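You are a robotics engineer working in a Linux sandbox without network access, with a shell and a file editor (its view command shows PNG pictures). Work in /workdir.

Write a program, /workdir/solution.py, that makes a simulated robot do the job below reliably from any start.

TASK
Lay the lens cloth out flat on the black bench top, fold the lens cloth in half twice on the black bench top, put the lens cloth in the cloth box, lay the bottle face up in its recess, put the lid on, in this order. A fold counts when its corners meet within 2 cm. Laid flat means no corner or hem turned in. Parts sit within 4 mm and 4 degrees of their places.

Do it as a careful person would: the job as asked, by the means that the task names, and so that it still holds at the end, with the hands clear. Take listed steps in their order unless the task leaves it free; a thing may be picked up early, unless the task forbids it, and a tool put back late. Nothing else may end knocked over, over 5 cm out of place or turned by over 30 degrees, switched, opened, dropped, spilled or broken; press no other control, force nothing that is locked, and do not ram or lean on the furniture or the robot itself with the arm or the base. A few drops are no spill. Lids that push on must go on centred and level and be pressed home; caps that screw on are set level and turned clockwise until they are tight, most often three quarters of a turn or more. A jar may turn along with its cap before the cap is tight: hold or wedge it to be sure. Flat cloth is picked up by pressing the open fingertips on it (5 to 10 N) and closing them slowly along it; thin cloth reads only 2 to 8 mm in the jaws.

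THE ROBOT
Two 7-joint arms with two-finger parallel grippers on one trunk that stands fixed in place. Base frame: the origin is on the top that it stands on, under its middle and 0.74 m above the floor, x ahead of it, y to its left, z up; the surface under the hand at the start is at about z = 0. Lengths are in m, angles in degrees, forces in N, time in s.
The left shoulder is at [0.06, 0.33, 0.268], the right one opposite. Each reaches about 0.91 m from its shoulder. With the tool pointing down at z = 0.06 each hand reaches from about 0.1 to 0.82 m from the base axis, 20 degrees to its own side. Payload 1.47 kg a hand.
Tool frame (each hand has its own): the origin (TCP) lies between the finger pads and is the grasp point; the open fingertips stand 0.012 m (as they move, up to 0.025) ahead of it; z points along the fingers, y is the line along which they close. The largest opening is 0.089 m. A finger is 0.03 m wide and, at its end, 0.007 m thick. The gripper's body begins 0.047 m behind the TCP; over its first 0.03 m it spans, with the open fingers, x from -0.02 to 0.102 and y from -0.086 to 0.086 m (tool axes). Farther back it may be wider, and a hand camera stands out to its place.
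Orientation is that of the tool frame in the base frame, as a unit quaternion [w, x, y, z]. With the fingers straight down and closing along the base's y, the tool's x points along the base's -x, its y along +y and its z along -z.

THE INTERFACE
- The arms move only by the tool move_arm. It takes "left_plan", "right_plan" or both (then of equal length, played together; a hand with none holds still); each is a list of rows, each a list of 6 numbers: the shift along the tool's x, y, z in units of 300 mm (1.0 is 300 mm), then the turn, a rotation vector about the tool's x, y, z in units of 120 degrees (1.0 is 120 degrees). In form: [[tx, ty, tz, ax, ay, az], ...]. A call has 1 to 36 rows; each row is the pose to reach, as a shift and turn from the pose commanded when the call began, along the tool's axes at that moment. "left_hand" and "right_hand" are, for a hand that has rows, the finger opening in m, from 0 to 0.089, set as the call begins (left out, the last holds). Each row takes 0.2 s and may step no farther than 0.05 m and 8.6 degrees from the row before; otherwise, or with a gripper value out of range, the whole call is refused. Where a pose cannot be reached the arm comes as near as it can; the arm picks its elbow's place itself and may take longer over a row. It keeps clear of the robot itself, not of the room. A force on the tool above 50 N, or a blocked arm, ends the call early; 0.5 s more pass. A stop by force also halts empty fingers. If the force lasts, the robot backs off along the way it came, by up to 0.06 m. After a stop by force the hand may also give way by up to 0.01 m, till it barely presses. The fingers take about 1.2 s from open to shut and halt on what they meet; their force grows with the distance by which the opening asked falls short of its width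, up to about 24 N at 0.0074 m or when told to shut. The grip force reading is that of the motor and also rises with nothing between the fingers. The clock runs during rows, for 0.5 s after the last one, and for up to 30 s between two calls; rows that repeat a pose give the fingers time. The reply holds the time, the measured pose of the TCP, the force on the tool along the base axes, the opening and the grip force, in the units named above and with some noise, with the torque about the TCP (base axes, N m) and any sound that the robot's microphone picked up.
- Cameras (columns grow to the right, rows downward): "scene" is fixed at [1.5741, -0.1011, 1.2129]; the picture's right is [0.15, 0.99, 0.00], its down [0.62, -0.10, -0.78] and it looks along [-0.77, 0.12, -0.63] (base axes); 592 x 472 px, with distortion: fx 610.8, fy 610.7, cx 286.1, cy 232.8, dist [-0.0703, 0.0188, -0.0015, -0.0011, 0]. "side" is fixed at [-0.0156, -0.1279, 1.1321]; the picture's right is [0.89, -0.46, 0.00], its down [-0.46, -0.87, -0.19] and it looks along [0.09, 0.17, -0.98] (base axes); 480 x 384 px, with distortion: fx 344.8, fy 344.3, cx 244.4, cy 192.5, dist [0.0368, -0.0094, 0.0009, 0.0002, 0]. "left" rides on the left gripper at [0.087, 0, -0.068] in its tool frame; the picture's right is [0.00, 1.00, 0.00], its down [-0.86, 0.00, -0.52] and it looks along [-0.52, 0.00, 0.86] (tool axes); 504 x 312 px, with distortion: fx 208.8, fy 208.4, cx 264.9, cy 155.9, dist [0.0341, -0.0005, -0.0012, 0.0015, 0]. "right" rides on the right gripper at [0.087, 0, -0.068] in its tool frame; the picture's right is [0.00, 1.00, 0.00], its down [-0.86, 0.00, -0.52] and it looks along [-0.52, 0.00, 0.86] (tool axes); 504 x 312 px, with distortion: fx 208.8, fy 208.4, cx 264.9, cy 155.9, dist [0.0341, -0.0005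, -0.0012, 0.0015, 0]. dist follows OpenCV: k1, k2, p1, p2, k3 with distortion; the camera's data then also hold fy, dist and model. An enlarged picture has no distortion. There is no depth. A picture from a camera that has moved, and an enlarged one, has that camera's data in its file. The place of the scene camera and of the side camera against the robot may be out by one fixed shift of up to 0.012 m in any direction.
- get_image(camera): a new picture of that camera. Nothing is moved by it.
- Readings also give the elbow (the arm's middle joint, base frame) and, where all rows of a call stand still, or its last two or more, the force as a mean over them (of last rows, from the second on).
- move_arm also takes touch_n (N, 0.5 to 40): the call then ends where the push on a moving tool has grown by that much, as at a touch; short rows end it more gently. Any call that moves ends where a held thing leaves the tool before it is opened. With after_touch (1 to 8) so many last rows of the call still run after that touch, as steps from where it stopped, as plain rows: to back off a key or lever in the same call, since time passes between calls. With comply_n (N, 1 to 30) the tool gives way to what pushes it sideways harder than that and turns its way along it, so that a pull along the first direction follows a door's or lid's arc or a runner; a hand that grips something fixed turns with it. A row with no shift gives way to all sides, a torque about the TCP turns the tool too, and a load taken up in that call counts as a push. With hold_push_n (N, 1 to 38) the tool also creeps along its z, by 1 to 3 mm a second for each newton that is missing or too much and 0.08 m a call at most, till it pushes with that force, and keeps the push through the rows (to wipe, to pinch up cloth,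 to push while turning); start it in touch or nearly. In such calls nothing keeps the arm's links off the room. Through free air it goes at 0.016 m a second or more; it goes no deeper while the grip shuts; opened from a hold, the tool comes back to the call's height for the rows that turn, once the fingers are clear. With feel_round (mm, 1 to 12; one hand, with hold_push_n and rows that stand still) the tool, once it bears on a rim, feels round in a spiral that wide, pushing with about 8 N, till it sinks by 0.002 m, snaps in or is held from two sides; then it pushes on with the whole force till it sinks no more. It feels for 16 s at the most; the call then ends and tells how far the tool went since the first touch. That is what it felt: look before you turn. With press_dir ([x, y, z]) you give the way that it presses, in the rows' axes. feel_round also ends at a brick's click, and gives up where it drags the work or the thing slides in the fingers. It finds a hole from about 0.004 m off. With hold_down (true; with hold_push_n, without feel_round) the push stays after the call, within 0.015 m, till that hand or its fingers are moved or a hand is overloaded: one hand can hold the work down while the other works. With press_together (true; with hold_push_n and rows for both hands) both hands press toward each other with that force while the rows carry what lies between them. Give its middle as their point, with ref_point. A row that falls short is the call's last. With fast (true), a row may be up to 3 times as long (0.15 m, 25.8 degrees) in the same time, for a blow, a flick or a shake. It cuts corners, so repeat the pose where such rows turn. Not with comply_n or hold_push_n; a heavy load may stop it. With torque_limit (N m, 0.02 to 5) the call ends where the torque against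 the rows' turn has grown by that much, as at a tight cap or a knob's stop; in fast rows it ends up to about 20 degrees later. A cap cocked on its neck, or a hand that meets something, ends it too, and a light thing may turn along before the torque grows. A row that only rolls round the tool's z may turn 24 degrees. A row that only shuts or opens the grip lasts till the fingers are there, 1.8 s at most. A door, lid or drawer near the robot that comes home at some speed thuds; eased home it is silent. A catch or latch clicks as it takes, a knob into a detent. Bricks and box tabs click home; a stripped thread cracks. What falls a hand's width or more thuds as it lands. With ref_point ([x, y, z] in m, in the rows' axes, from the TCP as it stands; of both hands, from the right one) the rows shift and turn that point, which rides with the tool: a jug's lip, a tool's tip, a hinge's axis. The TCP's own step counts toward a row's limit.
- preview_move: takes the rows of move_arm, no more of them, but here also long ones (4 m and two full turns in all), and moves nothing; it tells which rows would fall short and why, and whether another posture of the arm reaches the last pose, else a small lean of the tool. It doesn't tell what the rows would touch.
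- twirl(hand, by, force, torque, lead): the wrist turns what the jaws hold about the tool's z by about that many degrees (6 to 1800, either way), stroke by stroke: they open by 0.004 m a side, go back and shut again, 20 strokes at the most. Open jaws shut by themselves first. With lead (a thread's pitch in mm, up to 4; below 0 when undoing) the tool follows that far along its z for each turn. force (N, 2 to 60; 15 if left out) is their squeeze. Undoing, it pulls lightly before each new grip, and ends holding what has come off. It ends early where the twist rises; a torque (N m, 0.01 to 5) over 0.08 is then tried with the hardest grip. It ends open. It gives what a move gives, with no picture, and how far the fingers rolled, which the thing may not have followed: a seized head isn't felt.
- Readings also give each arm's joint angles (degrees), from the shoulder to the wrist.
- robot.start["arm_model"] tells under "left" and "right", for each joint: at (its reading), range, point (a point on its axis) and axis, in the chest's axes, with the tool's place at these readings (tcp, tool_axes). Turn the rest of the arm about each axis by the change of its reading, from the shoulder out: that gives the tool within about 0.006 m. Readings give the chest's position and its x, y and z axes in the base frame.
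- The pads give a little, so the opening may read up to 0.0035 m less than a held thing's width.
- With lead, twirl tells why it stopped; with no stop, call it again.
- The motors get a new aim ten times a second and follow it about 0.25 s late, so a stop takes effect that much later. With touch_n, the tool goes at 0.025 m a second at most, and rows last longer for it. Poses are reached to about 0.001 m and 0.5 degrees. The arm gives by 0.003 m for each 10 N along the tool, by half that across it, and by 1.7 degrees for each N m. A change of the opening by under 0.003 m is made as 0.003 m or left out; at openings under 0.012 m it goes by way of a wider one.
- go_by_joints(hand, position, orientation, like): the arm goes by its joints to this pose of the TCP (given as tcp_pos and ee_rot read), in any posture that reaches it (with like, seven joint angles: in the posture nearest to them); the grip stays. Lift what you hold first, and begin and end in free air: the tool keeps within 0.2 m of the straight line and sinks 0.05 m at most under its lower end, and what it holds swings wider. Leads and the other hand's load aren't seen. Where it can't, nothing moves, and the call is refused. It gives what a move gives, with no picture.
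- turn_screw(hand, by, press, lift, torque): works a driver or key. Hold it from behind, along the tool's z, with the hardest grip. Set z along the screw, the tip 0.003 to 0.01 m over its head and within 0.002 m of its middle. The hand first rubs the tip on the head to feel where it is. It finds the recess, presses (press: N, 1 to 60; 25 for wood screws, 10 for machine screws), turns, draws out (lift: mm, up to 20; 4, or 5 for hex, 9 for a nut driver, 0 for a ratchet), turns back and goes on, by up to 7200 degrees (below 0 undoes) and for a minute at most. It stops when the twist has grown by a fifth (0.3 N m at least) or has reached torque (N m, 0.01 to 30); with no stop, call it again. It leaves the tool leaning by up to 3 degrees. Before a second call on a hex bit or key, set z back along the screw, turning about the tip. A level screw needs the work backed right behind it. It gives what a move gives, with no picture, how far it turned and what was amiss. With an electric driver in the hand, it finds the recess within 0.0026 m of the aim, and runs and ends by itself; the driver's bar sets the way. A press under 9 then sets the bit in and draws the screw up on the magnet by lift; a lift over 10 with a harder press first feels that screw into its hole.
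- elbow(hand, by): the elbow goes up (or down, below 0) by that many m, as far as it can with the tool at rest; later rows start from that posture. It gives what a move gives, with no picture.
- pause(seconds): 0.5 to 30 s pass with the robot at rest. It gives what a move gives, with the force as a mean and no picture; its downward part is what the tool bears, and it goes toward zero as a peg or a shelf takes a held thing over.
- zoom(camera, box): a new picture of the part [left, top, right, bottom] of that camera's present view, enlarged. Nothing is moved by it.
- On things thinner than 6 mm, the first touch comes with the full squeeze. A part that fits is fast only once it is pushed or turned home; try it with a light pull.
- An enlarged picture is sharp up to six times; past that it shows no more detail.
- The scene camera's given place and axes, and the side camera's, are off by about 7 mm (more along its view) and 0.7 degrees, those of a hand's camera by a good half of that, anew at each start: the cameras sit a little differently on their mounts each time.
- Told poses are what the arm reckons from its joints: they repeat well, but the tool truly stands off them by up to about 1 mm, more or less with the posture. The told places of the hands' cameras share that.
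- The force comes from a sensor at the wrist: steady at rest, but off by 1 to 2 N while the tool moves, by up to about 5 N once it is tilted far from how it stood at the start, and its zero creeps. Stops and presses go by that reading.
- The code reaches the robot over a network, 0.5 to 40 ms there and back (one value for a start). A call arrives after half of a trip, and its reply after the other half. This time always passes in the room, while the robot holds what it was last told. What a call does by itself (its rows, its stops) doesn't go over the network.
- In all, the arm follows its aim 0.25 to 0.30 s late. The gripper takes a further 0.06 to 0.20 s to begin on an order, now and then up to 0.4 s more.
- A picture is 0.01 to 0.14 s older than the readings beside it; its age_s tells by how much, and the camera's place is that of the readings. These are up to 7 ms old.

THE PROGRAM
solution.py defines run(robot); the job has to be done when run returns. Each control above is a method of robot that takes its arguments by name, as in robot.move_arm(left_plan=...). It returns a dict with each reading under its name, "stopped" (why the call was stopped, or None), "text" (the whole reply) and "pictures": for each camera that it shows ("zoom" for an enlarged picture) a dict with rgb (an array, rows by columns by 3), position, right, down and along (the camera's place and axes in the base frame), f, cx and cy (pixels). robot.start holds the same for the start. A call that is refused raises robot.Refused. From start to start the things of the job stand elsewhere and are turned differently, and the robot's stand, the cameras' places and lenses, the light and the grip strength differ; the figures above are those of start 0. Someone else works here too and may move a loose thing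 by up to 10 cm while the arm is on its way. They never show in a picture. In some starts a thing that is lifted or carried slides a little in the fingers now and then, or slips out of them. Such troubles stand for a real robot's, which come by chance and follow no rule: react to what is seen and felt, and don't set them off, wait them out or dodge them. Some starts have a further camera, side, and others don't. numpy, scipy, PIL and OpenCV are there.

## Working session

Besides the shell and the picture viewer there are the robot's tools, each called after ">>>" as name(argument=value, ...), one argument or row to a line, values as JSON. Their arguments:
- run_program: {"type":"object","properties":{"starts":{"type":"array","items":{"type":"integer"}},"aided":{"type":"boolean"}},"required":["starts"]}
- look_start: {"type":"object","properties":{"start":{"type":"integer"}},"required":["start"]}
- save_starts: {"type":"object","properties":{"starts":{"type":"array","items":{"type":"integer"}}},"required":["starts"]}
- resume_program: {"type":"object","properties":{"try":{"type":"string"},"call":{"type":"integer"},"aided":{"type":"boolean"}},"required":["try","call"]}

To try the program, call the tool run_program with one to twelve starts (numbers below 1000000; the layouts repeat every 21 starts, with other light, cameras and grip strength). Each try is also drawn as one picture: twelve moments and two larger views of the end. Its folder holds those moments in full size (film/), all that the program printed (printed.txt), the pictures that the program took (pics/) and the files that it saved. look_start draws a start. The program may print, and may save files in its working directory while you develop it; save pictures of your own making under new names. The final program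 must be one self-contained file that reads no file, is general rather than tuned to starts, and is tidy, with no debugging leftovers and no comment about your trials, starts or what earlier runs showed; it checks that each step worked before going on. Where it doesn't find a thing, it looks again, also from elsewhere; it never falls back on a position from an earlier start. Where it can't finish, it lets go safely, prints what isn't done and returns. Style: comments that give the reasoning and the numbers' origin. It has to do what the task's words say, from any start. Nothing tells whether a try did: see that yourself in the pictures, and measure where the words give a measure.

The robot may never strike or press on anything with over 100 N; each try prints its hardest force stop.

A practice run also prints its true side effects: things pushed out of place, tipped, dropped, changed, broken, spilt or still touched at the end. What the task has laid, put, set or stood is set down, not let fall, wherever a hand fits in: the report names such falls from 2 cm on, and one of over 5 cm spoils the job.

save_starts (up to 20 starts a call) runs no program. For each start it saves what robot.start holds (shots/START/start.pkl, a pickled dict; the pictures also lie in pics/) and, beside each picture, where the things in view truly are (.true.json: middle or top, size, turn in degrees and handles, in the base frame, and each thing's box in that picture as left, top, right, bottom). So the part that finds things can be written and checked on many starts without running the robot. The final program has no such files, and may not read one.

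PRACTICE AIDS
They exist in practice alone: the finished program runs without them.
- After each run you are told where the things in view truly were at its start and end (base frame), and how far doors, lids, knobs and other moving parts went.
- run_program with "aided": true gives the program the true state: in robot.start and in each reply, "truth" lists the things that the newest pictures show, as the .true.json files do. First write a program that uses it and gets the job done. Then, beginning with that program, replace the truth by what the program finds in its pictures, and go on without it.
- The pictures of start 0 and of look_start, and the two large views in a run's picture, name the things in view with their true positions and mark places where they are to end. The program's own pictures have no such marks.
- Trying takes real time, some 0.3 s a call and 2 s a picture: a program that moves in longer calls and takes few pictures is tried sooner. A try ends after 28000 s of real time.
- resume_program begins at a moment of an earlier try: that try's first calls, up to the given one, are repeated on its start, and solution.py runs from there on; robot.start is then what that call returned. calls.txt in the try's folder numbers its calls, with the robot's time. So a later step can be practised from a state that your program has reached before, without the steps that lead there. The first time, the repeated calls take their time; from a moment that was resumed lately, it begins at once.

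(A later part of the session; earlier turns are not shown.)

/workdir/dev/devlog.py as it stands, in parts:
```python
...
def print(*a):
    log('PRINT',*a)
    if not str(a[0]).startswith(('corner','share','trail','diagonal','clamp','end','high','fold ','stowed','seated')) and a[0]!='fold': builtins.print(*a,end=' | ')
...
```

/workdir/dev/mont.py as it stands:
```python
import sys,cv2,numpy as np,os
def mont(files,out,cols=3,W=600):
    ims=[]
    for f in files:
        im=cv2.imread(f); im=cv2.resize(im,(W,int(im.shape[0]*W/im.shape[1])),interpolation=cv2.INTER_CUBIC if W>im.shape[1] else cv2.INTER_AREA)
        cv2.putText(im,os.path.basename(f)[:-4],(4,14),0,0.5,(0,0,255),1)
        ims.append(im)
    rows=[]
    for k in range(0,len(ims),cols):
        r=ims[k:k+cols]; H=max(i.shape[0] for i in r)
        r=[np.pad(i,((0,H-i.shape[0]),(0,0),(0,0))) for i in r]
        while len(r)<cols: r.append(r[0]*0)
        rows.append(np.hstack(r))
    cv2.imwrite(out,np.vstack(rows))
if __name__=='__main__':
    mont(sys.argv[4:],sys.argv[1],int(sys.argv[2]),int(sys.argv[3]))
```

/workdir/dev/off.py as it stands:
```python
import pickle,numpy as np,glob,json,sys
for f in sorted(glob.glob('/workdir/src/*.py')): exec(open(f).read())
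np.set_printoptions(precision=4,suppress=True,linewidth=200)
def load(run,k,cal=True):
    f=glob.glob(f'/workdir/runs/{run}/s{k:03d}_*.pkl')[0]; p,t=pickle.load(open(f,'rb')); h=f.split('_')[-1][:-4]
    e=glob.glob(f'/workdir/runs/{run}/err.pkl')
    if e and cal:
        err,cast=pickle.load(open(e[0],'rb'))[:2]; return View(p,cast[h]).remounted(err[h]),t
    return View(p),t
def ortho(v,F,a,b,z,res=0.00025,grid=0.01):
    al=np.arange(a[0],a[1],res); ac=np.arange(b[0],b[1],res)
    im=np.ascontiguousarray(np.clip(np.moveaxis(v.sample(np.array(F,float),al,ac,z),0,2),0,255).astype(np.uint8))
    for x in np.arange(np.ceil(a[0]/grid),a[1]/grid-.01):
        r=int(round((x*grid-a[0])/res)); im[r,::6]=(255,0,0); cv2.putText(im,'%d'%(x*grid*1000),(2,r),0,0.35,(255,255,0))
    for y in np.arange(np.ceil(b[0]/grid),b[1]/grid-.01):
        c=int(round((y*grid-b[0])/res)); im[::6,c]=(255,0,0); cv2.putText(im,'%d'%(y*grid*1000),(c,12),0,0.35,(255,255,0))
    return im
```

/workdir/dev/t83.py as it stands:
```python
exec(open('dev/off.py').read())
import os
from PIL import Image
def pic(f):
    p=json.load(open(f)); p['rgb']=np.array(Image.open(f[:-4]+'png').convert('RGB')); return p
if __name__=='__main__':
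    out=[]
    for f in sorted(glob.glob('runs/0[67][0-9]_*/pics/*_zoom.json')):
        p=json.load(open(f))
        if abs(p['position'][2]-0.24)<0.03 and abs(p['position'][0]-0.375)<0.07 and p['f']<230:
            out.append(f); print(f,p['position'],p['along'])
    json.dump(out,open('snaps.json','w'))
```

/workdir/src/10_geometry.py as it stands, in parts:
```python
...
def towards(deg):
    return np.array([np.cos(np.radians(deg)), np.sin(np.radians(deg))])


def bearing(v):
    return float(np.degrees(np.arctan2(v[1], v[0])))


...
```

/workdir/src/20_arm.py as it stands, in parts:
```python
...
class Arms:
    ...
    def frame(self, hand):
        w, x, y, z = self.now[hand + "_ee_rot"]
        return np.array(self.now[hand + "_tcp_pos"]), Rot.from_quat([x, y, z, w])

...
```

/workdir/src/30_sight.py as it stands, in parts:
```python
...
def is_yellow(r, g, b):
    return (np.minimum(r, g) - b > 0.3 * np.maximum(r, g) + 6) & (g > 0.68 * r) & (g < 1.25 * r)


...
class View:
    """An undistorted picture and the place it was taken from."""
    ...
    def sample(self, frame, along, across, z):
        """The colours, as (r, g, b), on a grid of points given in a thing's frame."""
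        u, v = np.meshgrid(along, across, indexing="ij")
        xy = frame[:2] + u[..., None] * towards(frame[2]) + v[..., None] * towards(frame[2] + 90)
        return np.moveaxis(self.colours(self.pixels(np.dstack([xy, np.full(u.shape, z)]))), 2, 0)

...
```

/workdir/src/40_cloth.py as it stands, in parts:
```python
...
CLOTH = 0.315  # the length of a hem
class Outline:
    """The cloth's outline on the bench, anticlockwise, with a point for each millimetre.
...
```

View /workdir/ov1.png

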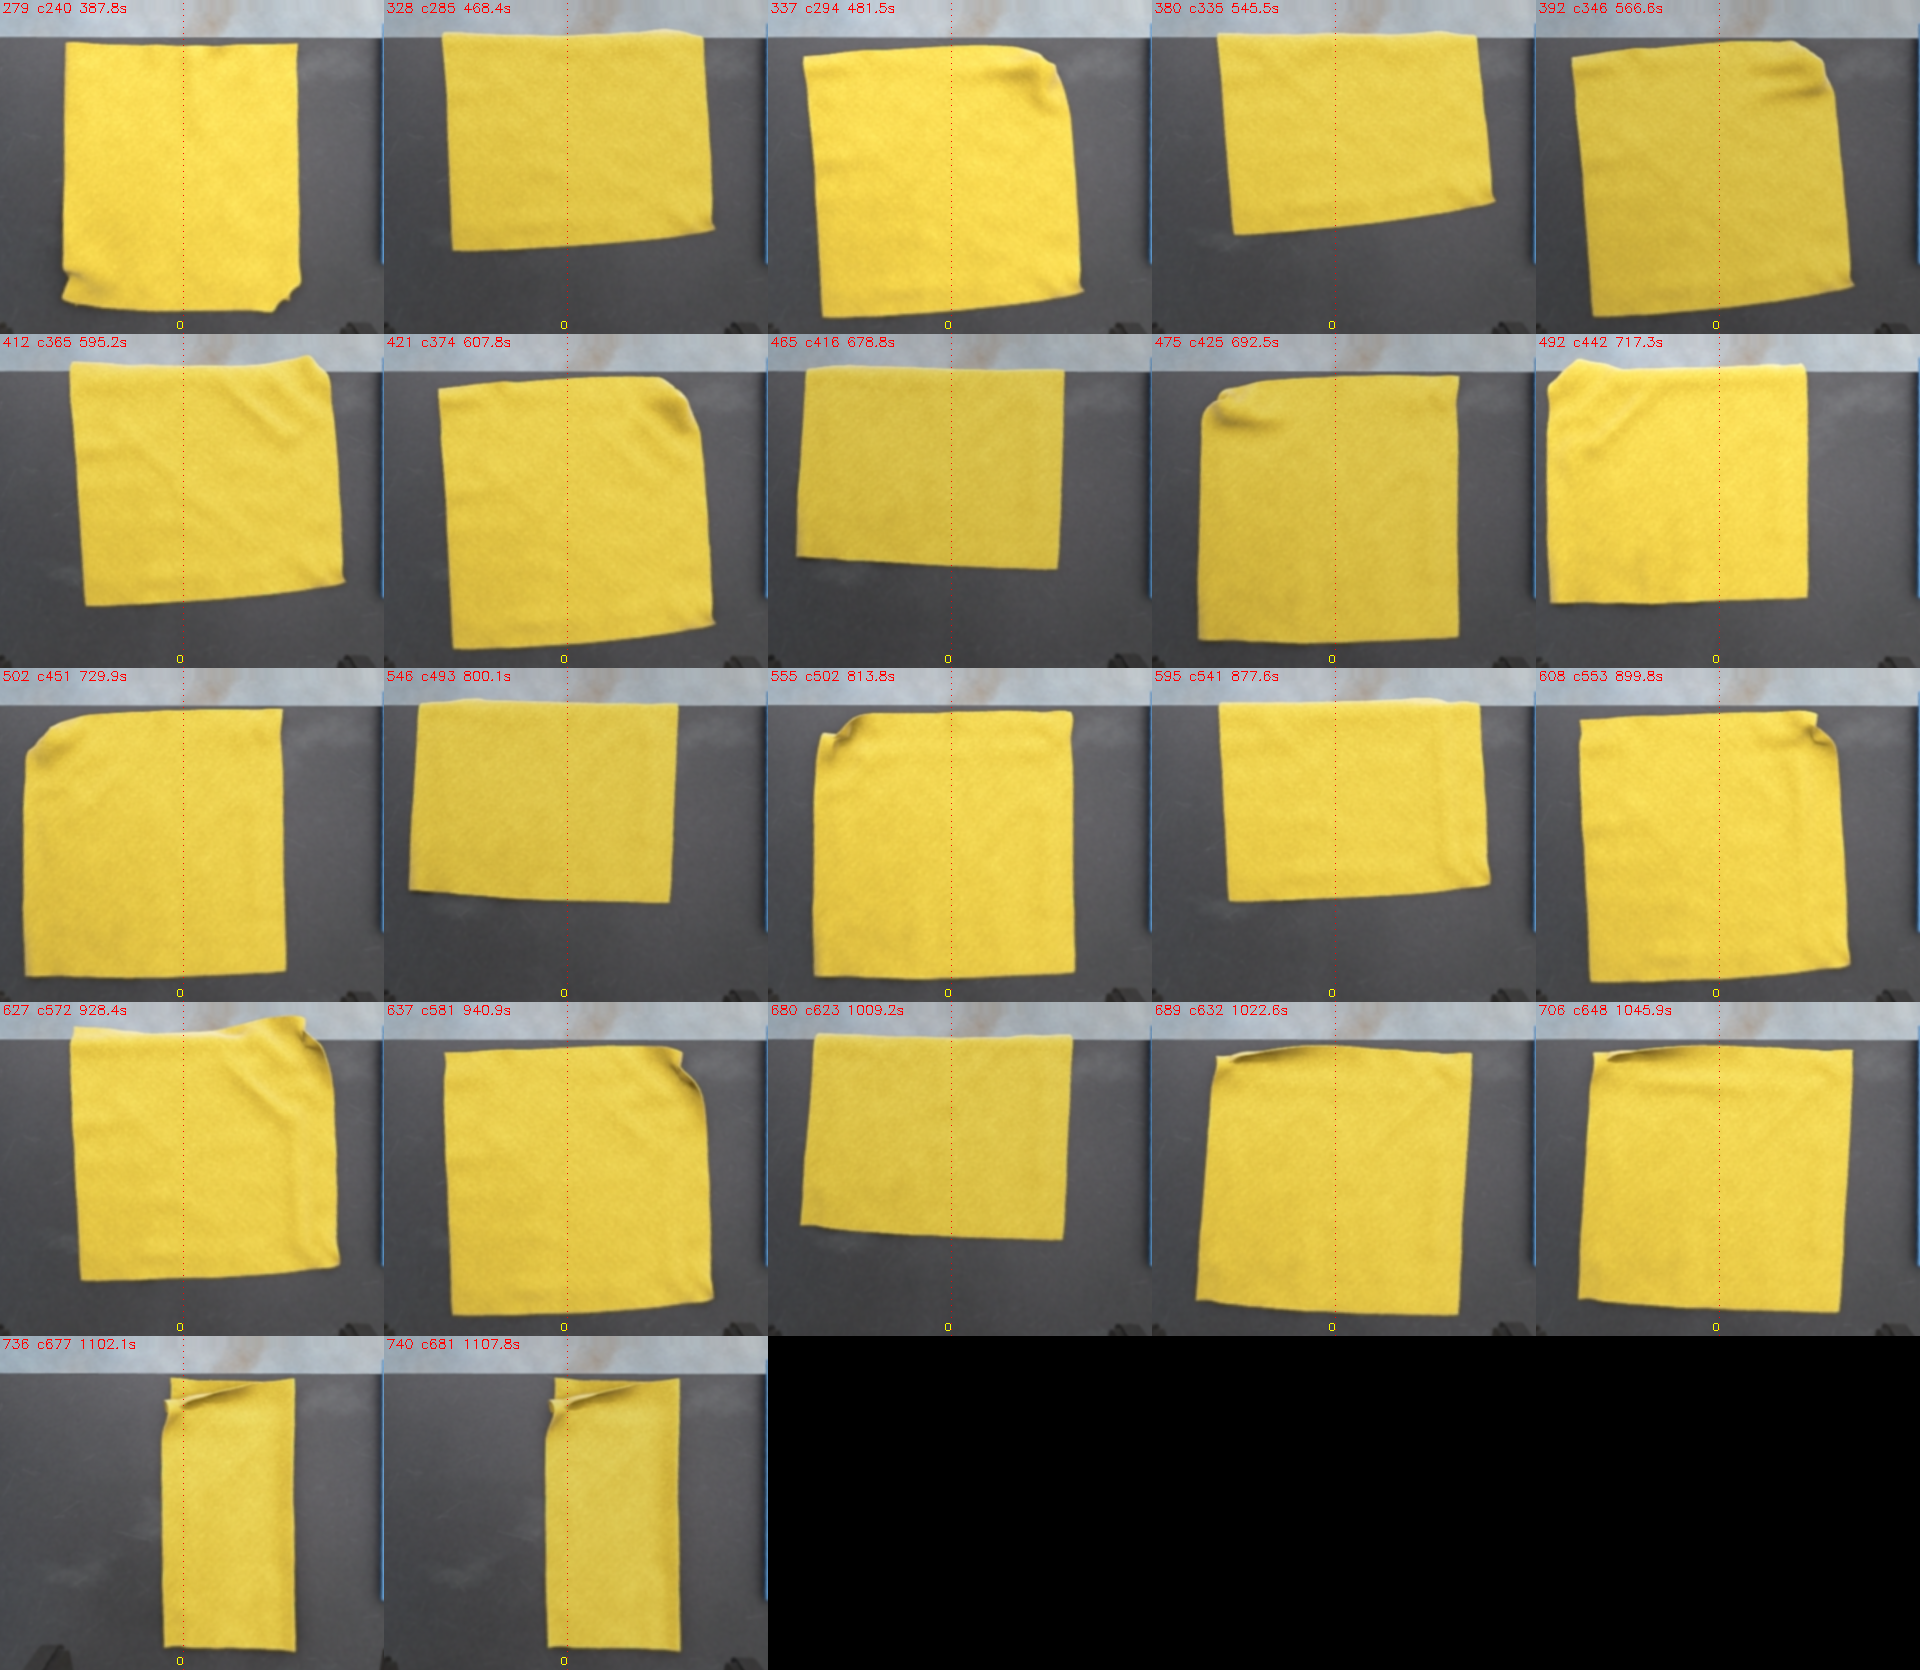

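View /workdir/ov2.png

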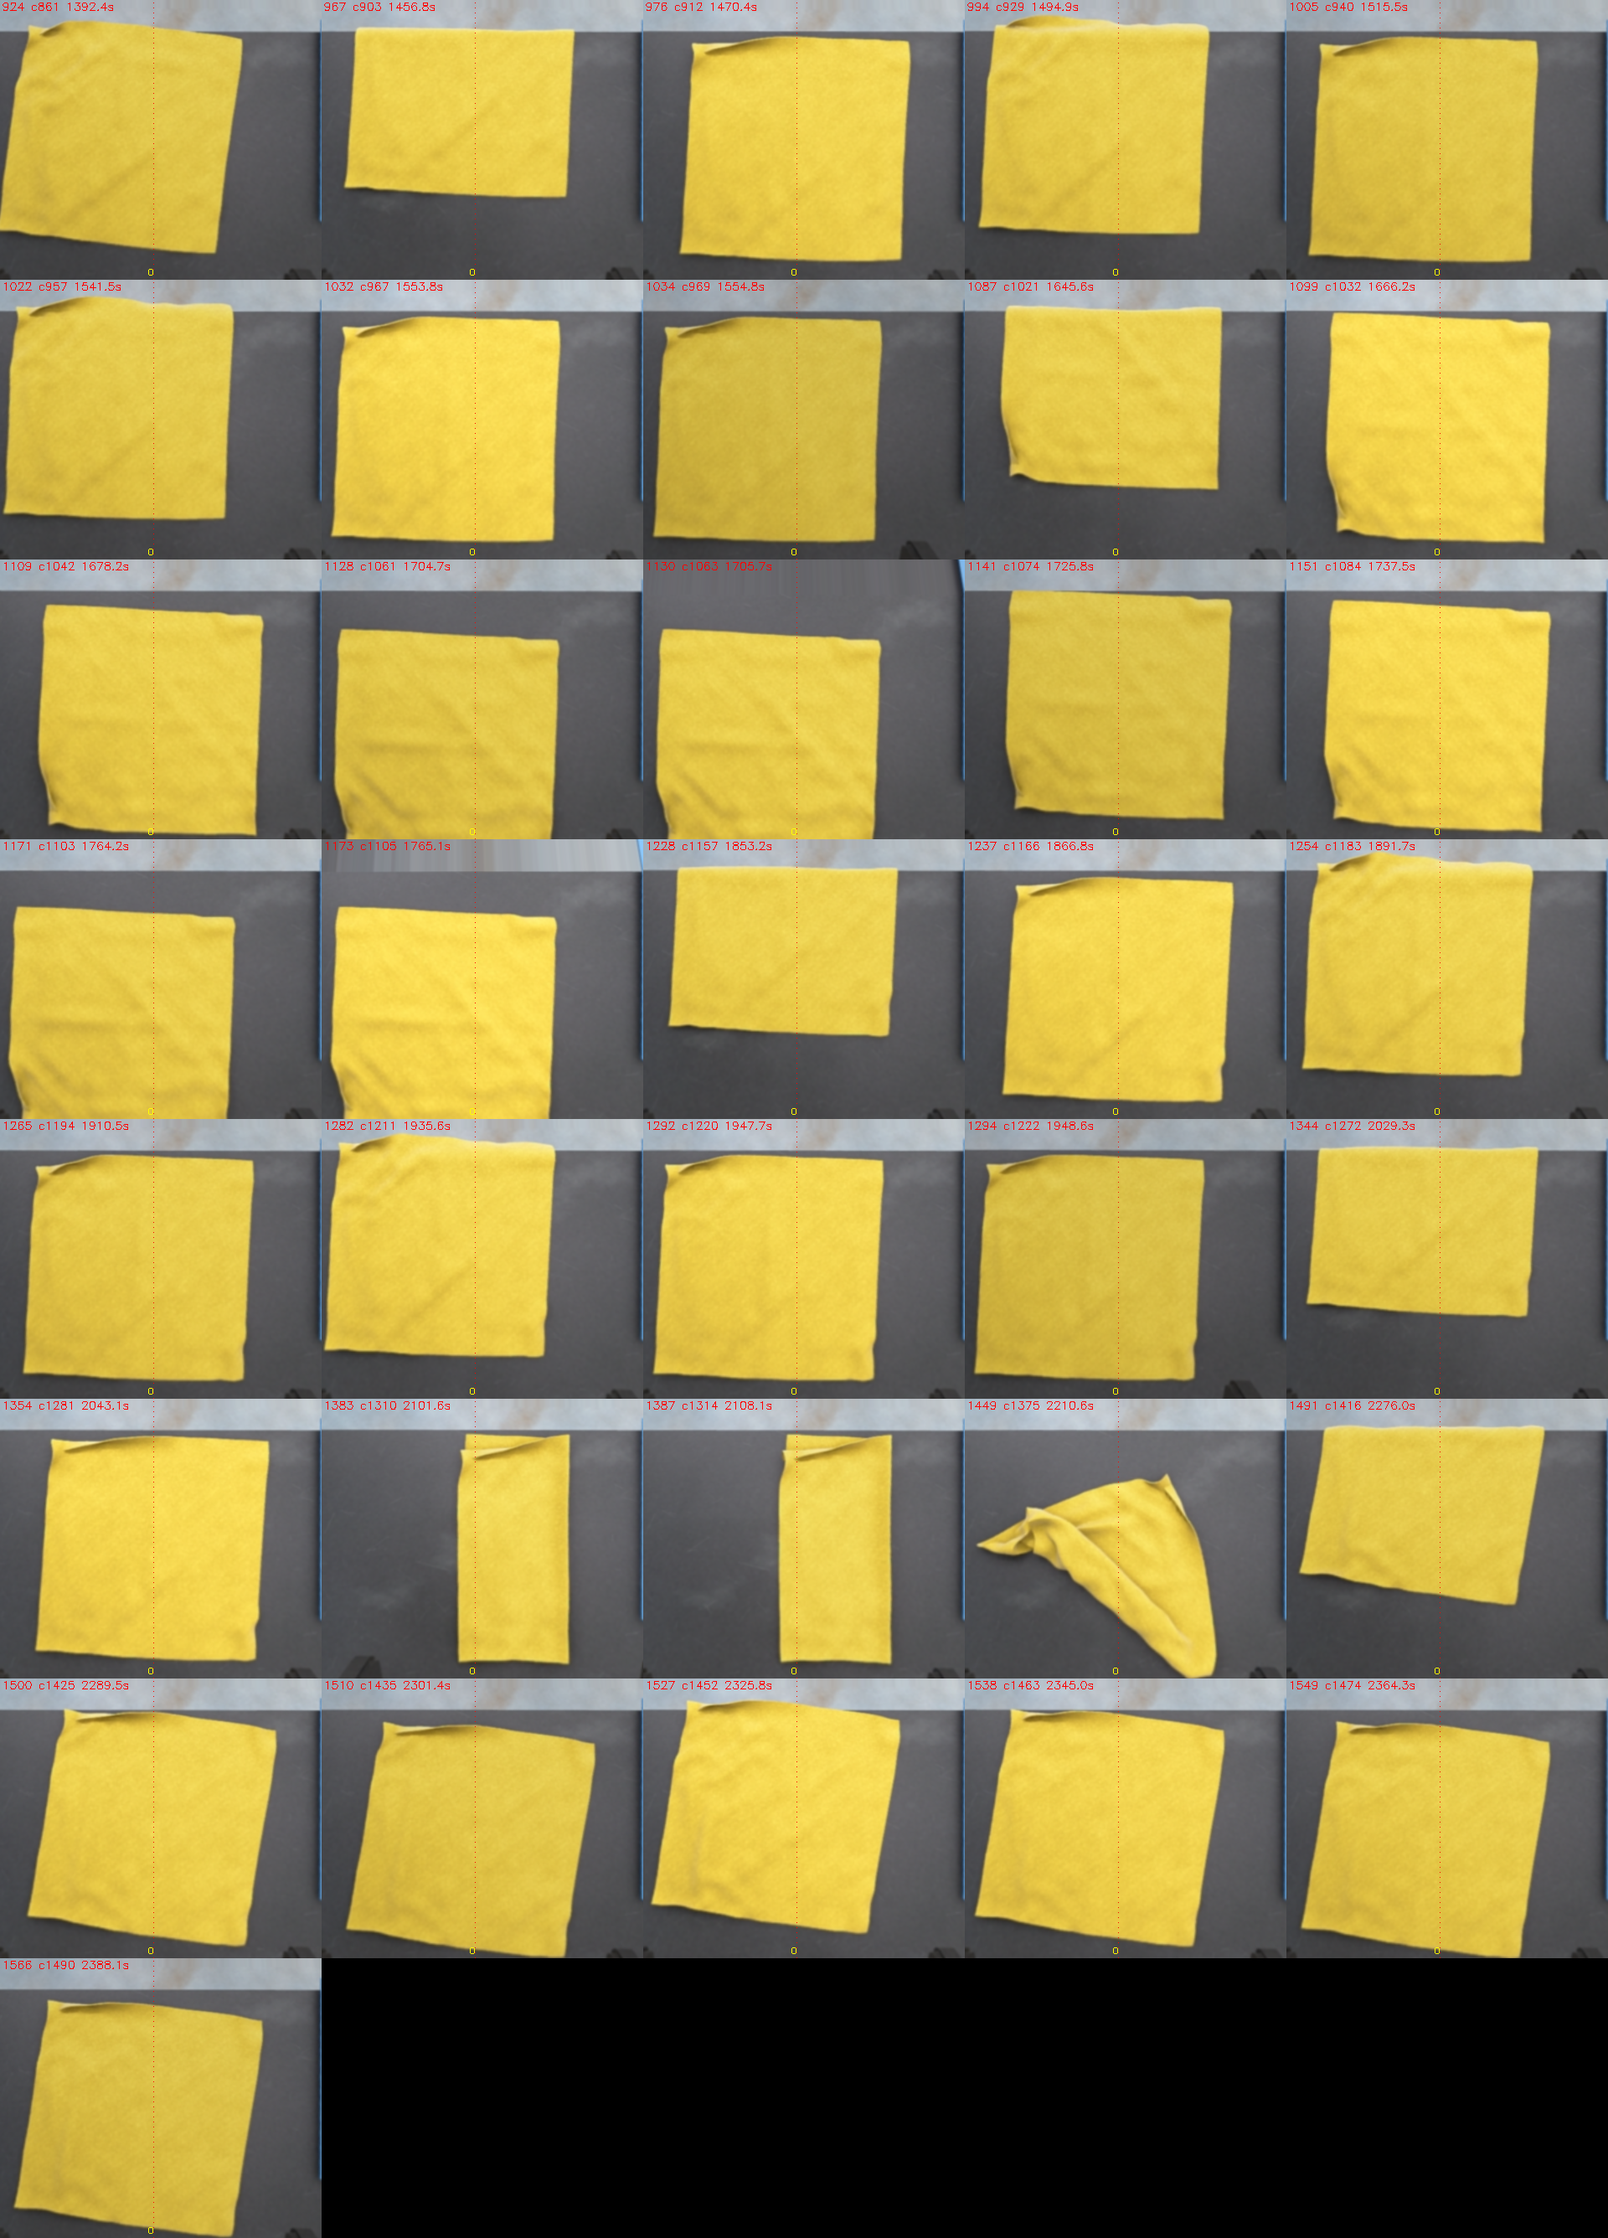

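```bash
cd /workdir; for r in 067_start113 068_start111 069_start111 070_start111 071_start1 072_start2; do echo $r $(stat -c %y runs/$r/printed.txt) $(tail -1 runs/$r/calls.txt) $(head -3 runs/$r/printed.txt | cut -c1-80| tr '\n' '|'); done; cat > dev/t86.py <<'E'
exec(open('dev/t83.py').read().split("if __name__")[0])
from multiprocessing import Pool
def flapscore(o,corner,inward,side):
    # hem runs from the corner along inward+45*side ; normal inward-45*side
    best=(0,0,0,0)
    n=inward-45*side
    for turn in (-16,-8,0,8,16):
        mid=corner+0.045*towards(inward+45*side)
        col=o.view.sample(np.r_[mid,n+turn],np.arange(-10,40)/1000,np.arange(-35,35)/1000,0.003)
        lines=gaussian_filter(np.log(col.sum(axis=0)+1),(2,8),order=(2,0),truncate=6)
        inside=minimum_filter(is_yellow(*col),(15,27),mode='constant')
        s=np.abs(lines*inside); i=np.unravel_index(s.argmax(),s.shape)
        if s[i]>best[0]: best=(s[i],i[0]-10,i[1]-35,turn)
    return best
def job(f):
    p=json.load(open(f))
    if not(p['position'][2]>0.42 and p['position'][0]>0.3): return
    try:
        o=Outline(View(pic(f)))
        if not 0.9<o.share<1.1 or o.points[:,0].max()>0.52: return
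        fit=o.fit(CLOTH,CLOTH)
    except Exception: return
    if fit.gaps.max()>0.03: return
    r=[(flapscore(o,c,bearing(fit.frame[:2]-c),s),k,s,c,bearing(fit.frame[:2]-c)) for k,c in enumerate(fit.corners) for s in (-1,1)]
    return f,r,fit.gaps
if __name__=='__main__':
    fs=sorted(glob.glob('runs/06[4-7]_*/pics/*_zoom.json')+glob.glob('runs/07[34]_*/pics/*_zoom.json'),key=lambda f:(f.split('/')[1],int(f.split('/')[-1].split('_')[0])))
    R=[r for r in Pool(2).map(job,fs,50) if r]
    pickle.dump(R,open('flap.pkl','wb'))
    from itertools import groupby
    for run,g in groupby(R,key=lambda r:r[0].split('/')[1]):
        print(run,' '.join('%s:%.0f'%(f.split('/')[-1][:-10],1e4*max(x[0][0] for x in r)) for f,r,_ in g))
E
time OMP_NUM_THREADS=1 python3 dev/t86.py
```

```text
067_start113 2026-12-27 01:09:25.968762981 +0000 385 643.9 s go_by_joints unfurl#49 way 1 -1 | spread#127 draw#173 tend#184 knead#188 draw#199 tend#209 fi|
068_start111 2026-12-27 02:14:44.284928249 +0000 339 565.5 s move_arm w 0.0 0.0026 | EXC Slip('the cloth could not be pinched')|
069_start111 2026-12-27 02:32:55.856974290 +0000 355 587.8 s zoom w 0.03 0.029 0.029 | w 0.014 0.0119 0.0129 | w 0.0 0.0036 0.0026 | w 0.009 0.007|
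070_start111 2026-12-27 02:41:17.984995469 +0000 355 582.7 s zoom w 0.03 0.0284 0.029 | w 0.014 0.0106 0.0119 | w 0.0 0.0026 0.0033 | w 0.009 0.00|
071_start1 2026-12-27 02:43:00.489581272 +0000 1 6.5 s pause 9377 9380|
072_start2 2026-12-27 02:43:44.883315924 +0000 1 6.5 s pause 9422 9425|
065_start78 174:131 187:112 789:63 804:54
065_start79 299:117 352:86 363:57
065_start80 233:66 250:66 265:75 337:100
065_start81 198:120 219:123 729:75 741:95 761:78
065_start82 365:101 390:111 416:102 418:108 523:88 541:81
065_start83 472:121 491:125 862:119 878:116 895:133
065_start84 317:59 333:56
065_start85 478:73 488:58 506:63 525:80 545:56 885:70 895:78 908:89 921:85
065_start86 168:69 181:100 195:79 212:90 228:89 490:102 506:101 508:109 523:166 525:101 537:100 547:86 565:115 582:122 602:119 619:134
065_start87 576:111 595:101 804:92 820:102 841:99 860:79
065_start88 409:58 422:127 438:116
065_start89 368:33 382:47 398:37 414:54 432:45 434:42 494:54 510:86 521:66 627:61 638:79
066_start100 374:73
066_start101 189:109 204:114 218:128
066_start90 310:88 372:87
066_start91 183:62
066_start92 189:33
066_start93 378:94 389:95 403:106 649:120
066_start95 499:51 522:59 539:55 560:66 562:60 583:58 585:58 625:88 627:80 652:54 665:53 679:56 692:72
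066_start96 382:87 394:108 412:92
066_start98 194:92 247:98
066_start99 177:76 194:80 210:188 212:181 224:67 236:73 299:120 311:143
067_start102 217:64 231:80
067_start103 427:122 438:151 451:153 471:148 484:121 486:111 498:126 508:110 527:121
067_start104 615:62 734:65 843:58 855:56 874:74
067_start105 346:57 365:92 427:35
067_start106 316:114 326:96 338:77 401:81
067_start107 176:92 193:84
067_start108 334:93 345:126
067_start109 368:52 387:87
067_start110 301:52 332:55 343:39 363:46 425:73 443:54 455:60 472:54 535:74 548:42 566:46 578:49 595:68 662:40 678:57 688:41 703:45 721:37 783:32 803:40 813:38 833:38 850:39 912:64 929:52
067_start111 266:73 338:93 348:88 360:79 654:63 667:98 681:108 692:118 709:94 729:96 740:77 805:89 818:93 832:99 847:118 864:133 882:128 899:114 909:125
067_start112 182:149 253:149 322:128 357:156 368:75 380:112 408:161 466:183 500:161 522:131 681:126 746:149 800:92
067_start113 219:84 236:58 246:62
073_start114 200:61 211:60
073_start115 232:88 246:90 258:85 326:58 369:96 392:74 457:65 526:81 541:115 557:94 624:66 644:80 663:70 674:91 686:63 703:63 766:50
073_start116 365:73 378:46 392:88 637:31 881:69 894:63
073_start117 327:61 340:90 421:86 609:104
073_start118 179:91 194:91 212:90
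073_start119 212:63 224:58 243:56 455:70 465:60 479:53 492:63 494:68 734:84 749:54
073_start120 370:142 381:159 447:164 515:219
073_start121 325:42 342:51 359:42 429:76 446:58 463:49
073_start122 271:82 282:58
073_start123 191:82 203:87
073_start124 174:58 185:66
074_start126 197:63 208:62 286:50 297:46
074_start127 206:46 222:49 236:48 255:50 269:31 335:59
074_start128 318:93 329:94 342:110
074_start129 266:107 278:122 298:133 362:57
074_start130 294:123 306:120 322:109 332:128 351:119
074_start131 392:39 475:43 555:119 608:139 637:107 689:139 706:181 857:107 867:113 896:159 907:144 976:320 1005:298 1032:254 1034:210 1099:106 1109:109 1128:83 1130:107 1141:147 1151:119 1171:92 1173:91 1237:387 1265:219 1292:145 1294:219 1354:395 1500:398 1510:481 1538:203 1549:237 1566:228
074_start133 347:66
074_start134 202:64 214:73
074_start135 250:75 266:81
074_start136 235:46 254:66 266:55
074_start137 274:51 292:60 497:41 511:58
real	0m15.425s
user	0m27.449s
sys	0m1.017s
```

```bash
cd /workdir; cat > dev/t87.py <<'E'
exec(open('dev/t83.py').read().split("if __name__")[0])
R=pickle.load(open('flap.pkl','rb'))
ims=[]
for f,r,g in R:
    (s,d,al,turn),k,side,c,inw=max(r,key=lambda x:x[0][0])
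    if s>0.0150:
        v=View(pic(f))
        im=ortho(v,np.r_[c,inw-45*side],(-0.02,0.07),(-0.12,0.02) if side<0 else (-0.02,0.12),0.003,res=0.0005)[:,:,::-1].copy()
        cv2.putText(im,f"{f.split('/')[1][:3]} {f.split('/')[1][9:]} {f.split('/')[-1][:-10]} s{s*1e4:.0f} d{d} al{al} t{turn}",(2,172),0,0.45,(0,0,255)); ims.append(im)
n=6
while len(ims)%n: ims.append(ims[0]*0)
cv2.imwrite('flaps.png',np.vstack([np.hstack([cv2.resize(i,(280,180)) for i in ims[i:i+n]]) for i in range(0,len(ims),n)]))
E
python3 dev/t87.py; tail -5 runs/073_start120/printed.txt | cut -c1-400
cd runs/074_start131/pics; ls *.png | sort -n | awk -F_ '($1>689 && $1<736) || ($1>1354 && $1<1383)' | tr '\n' ' '
```

```text
unfurl#31 laying the cloth flat: stopped in row 9 (left hand): the held thing left the tool; the commanded pose is now the measured one | unfurl#91 unfurl#192 taking the cloth: the right hand has no room at [ 0.33 -0.35] | way 1 1 | spread#270 draw#313 draw#324 tend#335 way 1 0 | spread#345 draw#387 tend#398 way 1 1 | spread#408 draw#452 tend#463 first_fold#472 TRUE miss 0.012 | second_fold#493 TR
691_zoom.png 693_zoom.png 695_zoom.png 706_zoom.png 708_zoom.png 710_zoom.png 712_zoom.png 714_zoom.png 1356_zoom.png 1358_zoom.png 1360_zoom.png 1362_zoom.png 
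```

View /workdir/flaps.png

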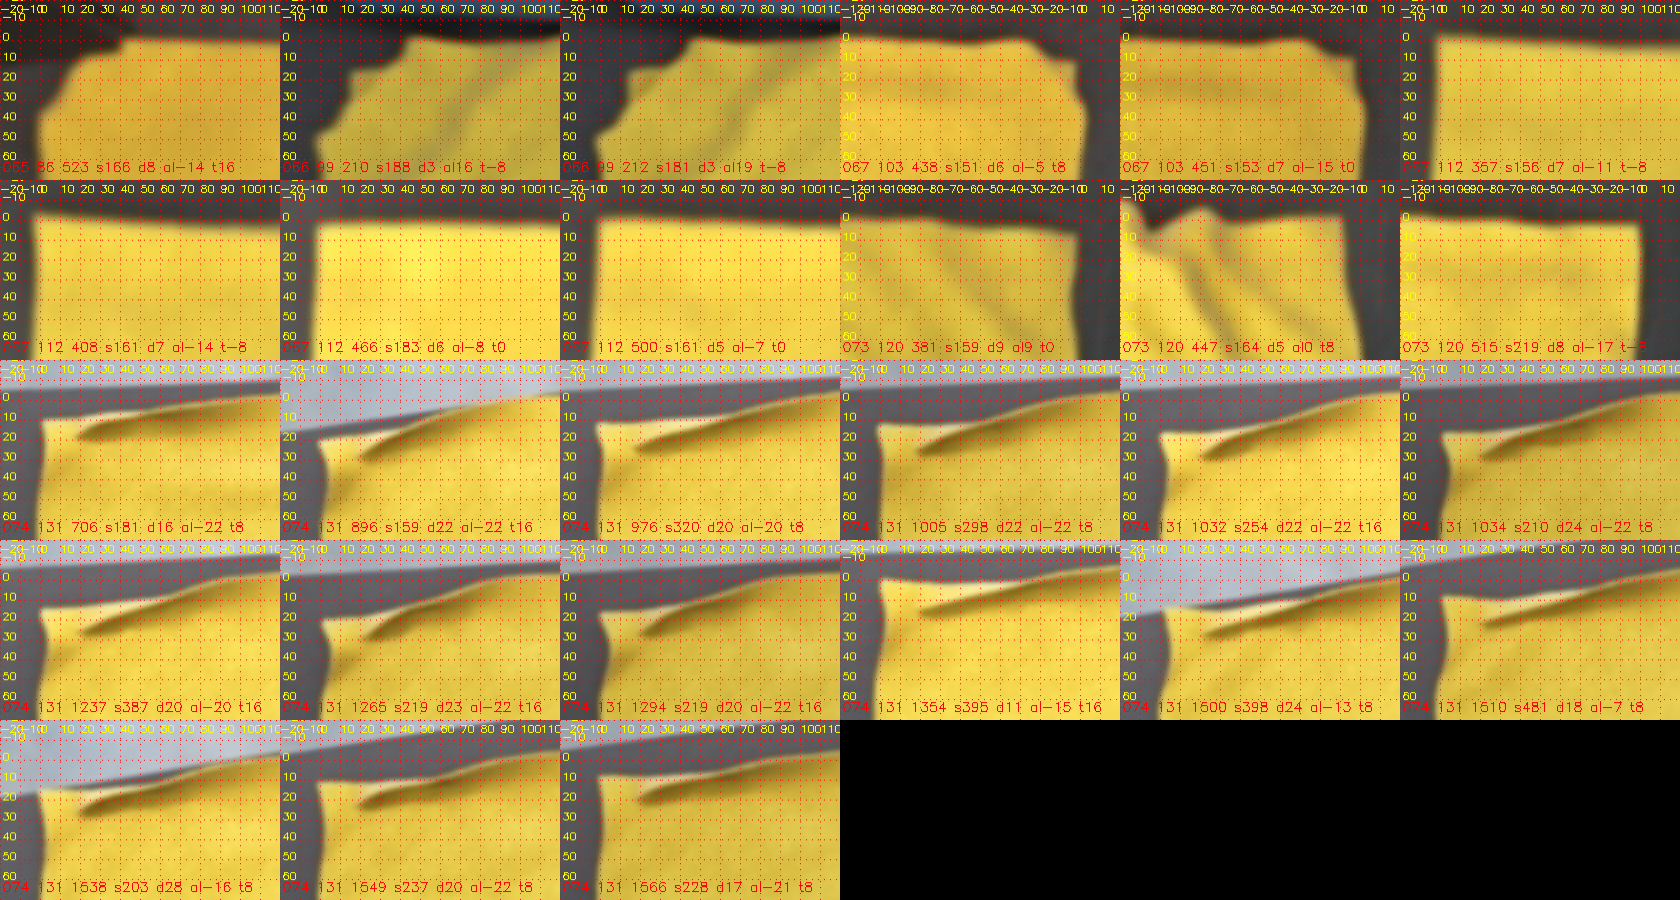

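```bash
cd /workdir/runs/074_start131/pics; python3 ../../../dev/mont.py /workdir/m131.png 4 400 708_zoom.png 710_zoom.png 712_zoom.png 714_zoom.png 1356_zoom.png 1358_zoom.png 1360_zoom.png 1362_zoom.png; cd /workdir; cat src/20_arm.py | sed -n 1,420p | grep -n "def " ; cat runs/073_start120/printed.txt | cut -c400-900
```

```text
21:def touch_height(q, opening):
27:def awkwardness(lean, yaw):
33:def gap_between(a, b):
42:    def __init__(self, hand, model, chest):
59:    def forward(self, joints):
69:    def follow(self, joints, q):
79:    def posture(self, q):
89:    def balls(self, joints):
99:    def room(self, joints):
107:    def heading(self, xy):
110:    def radius(self, xy):
113:    def yaw_near(self, xy, yaw, period=360):
117:    def strain(self, tcp, leans, back_limit=BACK_LIMITS[0]):
134:    def eased(self, q, back_limit=BACK_LIMITS[0]):
144:    def __init__(self, robot):
154:    def can(self, action, *args):
167:    def working_on(self, *things):
175:    def _imagine(self, joints):
182:    def frame(self, hand):
186:    def at(self, hand):
191:    def joints(self, hand):
194:    def opening(self, hand):
197:    def _rows(self, ways, step, turn, back_limit):
218:    def gap(self, joints):
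222:    def room(self, hand, joints):
229:    def _objection(self, course):
246:    def _course(self, rows):
252:    def _halt(self, reason):
257:    def _play(self, rows, options, patience=2):
282:    def move(self, ways, grip=None, step=0.045, fast=False, exact=False, rest=0, **options):
311:    def grip(self, hands, opening, **options):
314:    def rise(self, hands, z, **options):
318:    def hop(self, hand, q):
342:    def _by_joints(self, hand, way, postures):
356:    def elbow_up(self, hand):
369:    def park(self, *hands):
374:    def suits(self, hand, q, margin=0.008):
384:    def _cheapest(self, hand, poses, costs):
391:    def grasp_pose(self, hand, xy, yaw):
396:    def view_pose(self, hand, xy, height, yaws):
RUE miss 0.013 | stow#528 TRUE miss 0.012 | pack_bottle#557 moving the bottle: stopped in row 1 (right hand): the held thing left the tool; the commanded pose is now the measured one | close_box#597 DONE 635 1146.8 | 
```

```bash
cd /workdir; cat > dev/t88.py <<'E'
exec(open('dev/t83.py').read().split("if __name__")[0])
from multiprocessing import Pool
def lines(o,xy,inward):
    out=[]
    for turn in range(-30, 31, 10):
        colours = o.view.sample(np.r_[xy, inward + turn], np.arange(45) / 1000, np.arange(-25, 25) / 1000, 0.003)
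        l = gaussian_filter(np.log(colours.sum(axis=0) + 1), (1.5, 5), order=(2, 0), truncate=6)
        out.append(l*minimum_filter(is_yellow(*colours), (15, 27), mode="constant"))
    return np.array(out)
def job(a):
    f,r,g=a
    o=Outline(View(pic(f)))
    return f,[(lines(o,c+0.035*towards(inw+45*s)-0.005*towards(inw-45*s),inw-45*s).max(),k,s,c,inw) for _,k,s,c,inw in r]
if __name__=='__main__':
    R=Pool(2).map(job,pickle.load(open('flap.pkl','rb')),10)
    R.sort(key=lambda r:-max(x[0] for x in r[1]))
    ims=[]
    for f,r in R[:42]:
        s,k,side,c,inw=max(r,key=lambda x:x[0])
        print(f,round(s*1e4),k,side,sorted(round(x[0]*1e4) for x in r)[-2])
        im=ortho(View(pic(f)),np.r_[c,inw-45*side],(-0.02,0.07),(-0.12,0.02) if side<0 else (-0.02,0.12),0.003,res=0.0005,grid=1)[:,:,::-1].copy()
        cv2.putText(im,f"{f.split('/')[1][:3]} {f.split('/')[1][9:]} {f.split('/')[-1][:-10]} s{s*1e4:.0f}",(2,172),0,0.45,(0,0,255)); ims.append(im)
    n=6
    cv2.imwrite('flaps.png',np.vstack([np.hstack([cv2.resize(i,(280,180)) for i in ims[i:i+n]]) for i in range(0,len(ims),n)]))
    print(len(R))
E
OMP_NUM_THREADS=1 python3 dev/t88.py
```

```text
runs/074_start131/pics/1510_zoom.json 655 2 1 48
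runs/074_start131/pics/1237_zoom.json 594 2 1 63
runs/074_start131/pics/1500_zoom.json 550 2 1 58
runs/074_start131/pics/1354_zoom.json 548 2 1 57
runs/074_start131/pics/976_zoom.json 437 2 1 64
runs/074_start131/pics/1005_zoom.json 428 2 1 83
runs/074_start131/pics/1032_zoom.json 397 2 1 91
runs/074_start131/pics/1265_zoom.json 355 2 1 92
runs/074_start131/pics/1549_zoom.json 347 2 1 63
runs/074_start131/pics/1294_zoom.json 329 2 1 71
runs/074_start131/pics/1034_zoom.json 326 2 1 70
runs/074_start131/pics/1538_zoom.json 317 2 1 97
runs/074_start131/pics/706_zoom.json 308 2 1 43
runs/074_start131/pics/1566_zoom.json 298 2 1 35
runs/074_start131/pics/896_zoom.json 265 2 1 96
runs/074_start131/pics/608_zoom.json 235 3 1 86
runs/074_start131/pics/1292_zoom.json 234 2 1 88
runs/074_start131/pics/907_zoom.json 215 2 1 91
runs/074_start131/pics/555_zoom.json 198 0 1 140
runs/067_start112/pics/681_zoom.json 181 2 -1 119
runs/074_start131/pics/637_zoom.json 168 3 1 120
runs/074_start131/pics/1109_zoom.json 145 3 1 35
runs/074_start131/pics/867_zoom.json 135 2 1 106
runs/074_start131/pics/1099_zoom.json 132 3 1 41
runs/067_start111/pics/729_zoom.json 130 2 1 48
runs/074_start131/pics/857_zoom.json 128 2 1 110
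runs/074_start131/pics/689_zoom.json 115 2 1 56
runs/073_start120/pics/370_zoom.json 110 2 -1 34
runs/067_start110/pics/678_zoom.json 110 1 -1 95
runs/073_start116/pics/881_zoom.json 105 3 -1 71
runs/067_start112/pics/746_zoom.json 105 1 1 89
runs/073_start120/pics/381_zoom.json 104 2 -1 42
runs/074_start131/pics/1141_zoom.json 94 3 1 35
runs/073_start116/pics/894_zoom.json 86 3 -1 44
runs/065_start88/pics/409_zoom.json 84 2 1 40
runs/066_start95/pics/625_zoom.json 81 0 -1 51
runs/065_start78/pics/187_zoom.json 74 2 -1 62
runs/065_start88/pics/422_zoom.json 73 2 1 36
runs/066_start95/pics/627_zoom.json 73 0 -1 50
runs/065_start82/pics/365_zoom.json 72 0 -1 50
runs/065_start89/pics/494_zoom.json 70 2 1 36
runs/065_start85/pics/506_zoom.json 68 2 1 58
326
```

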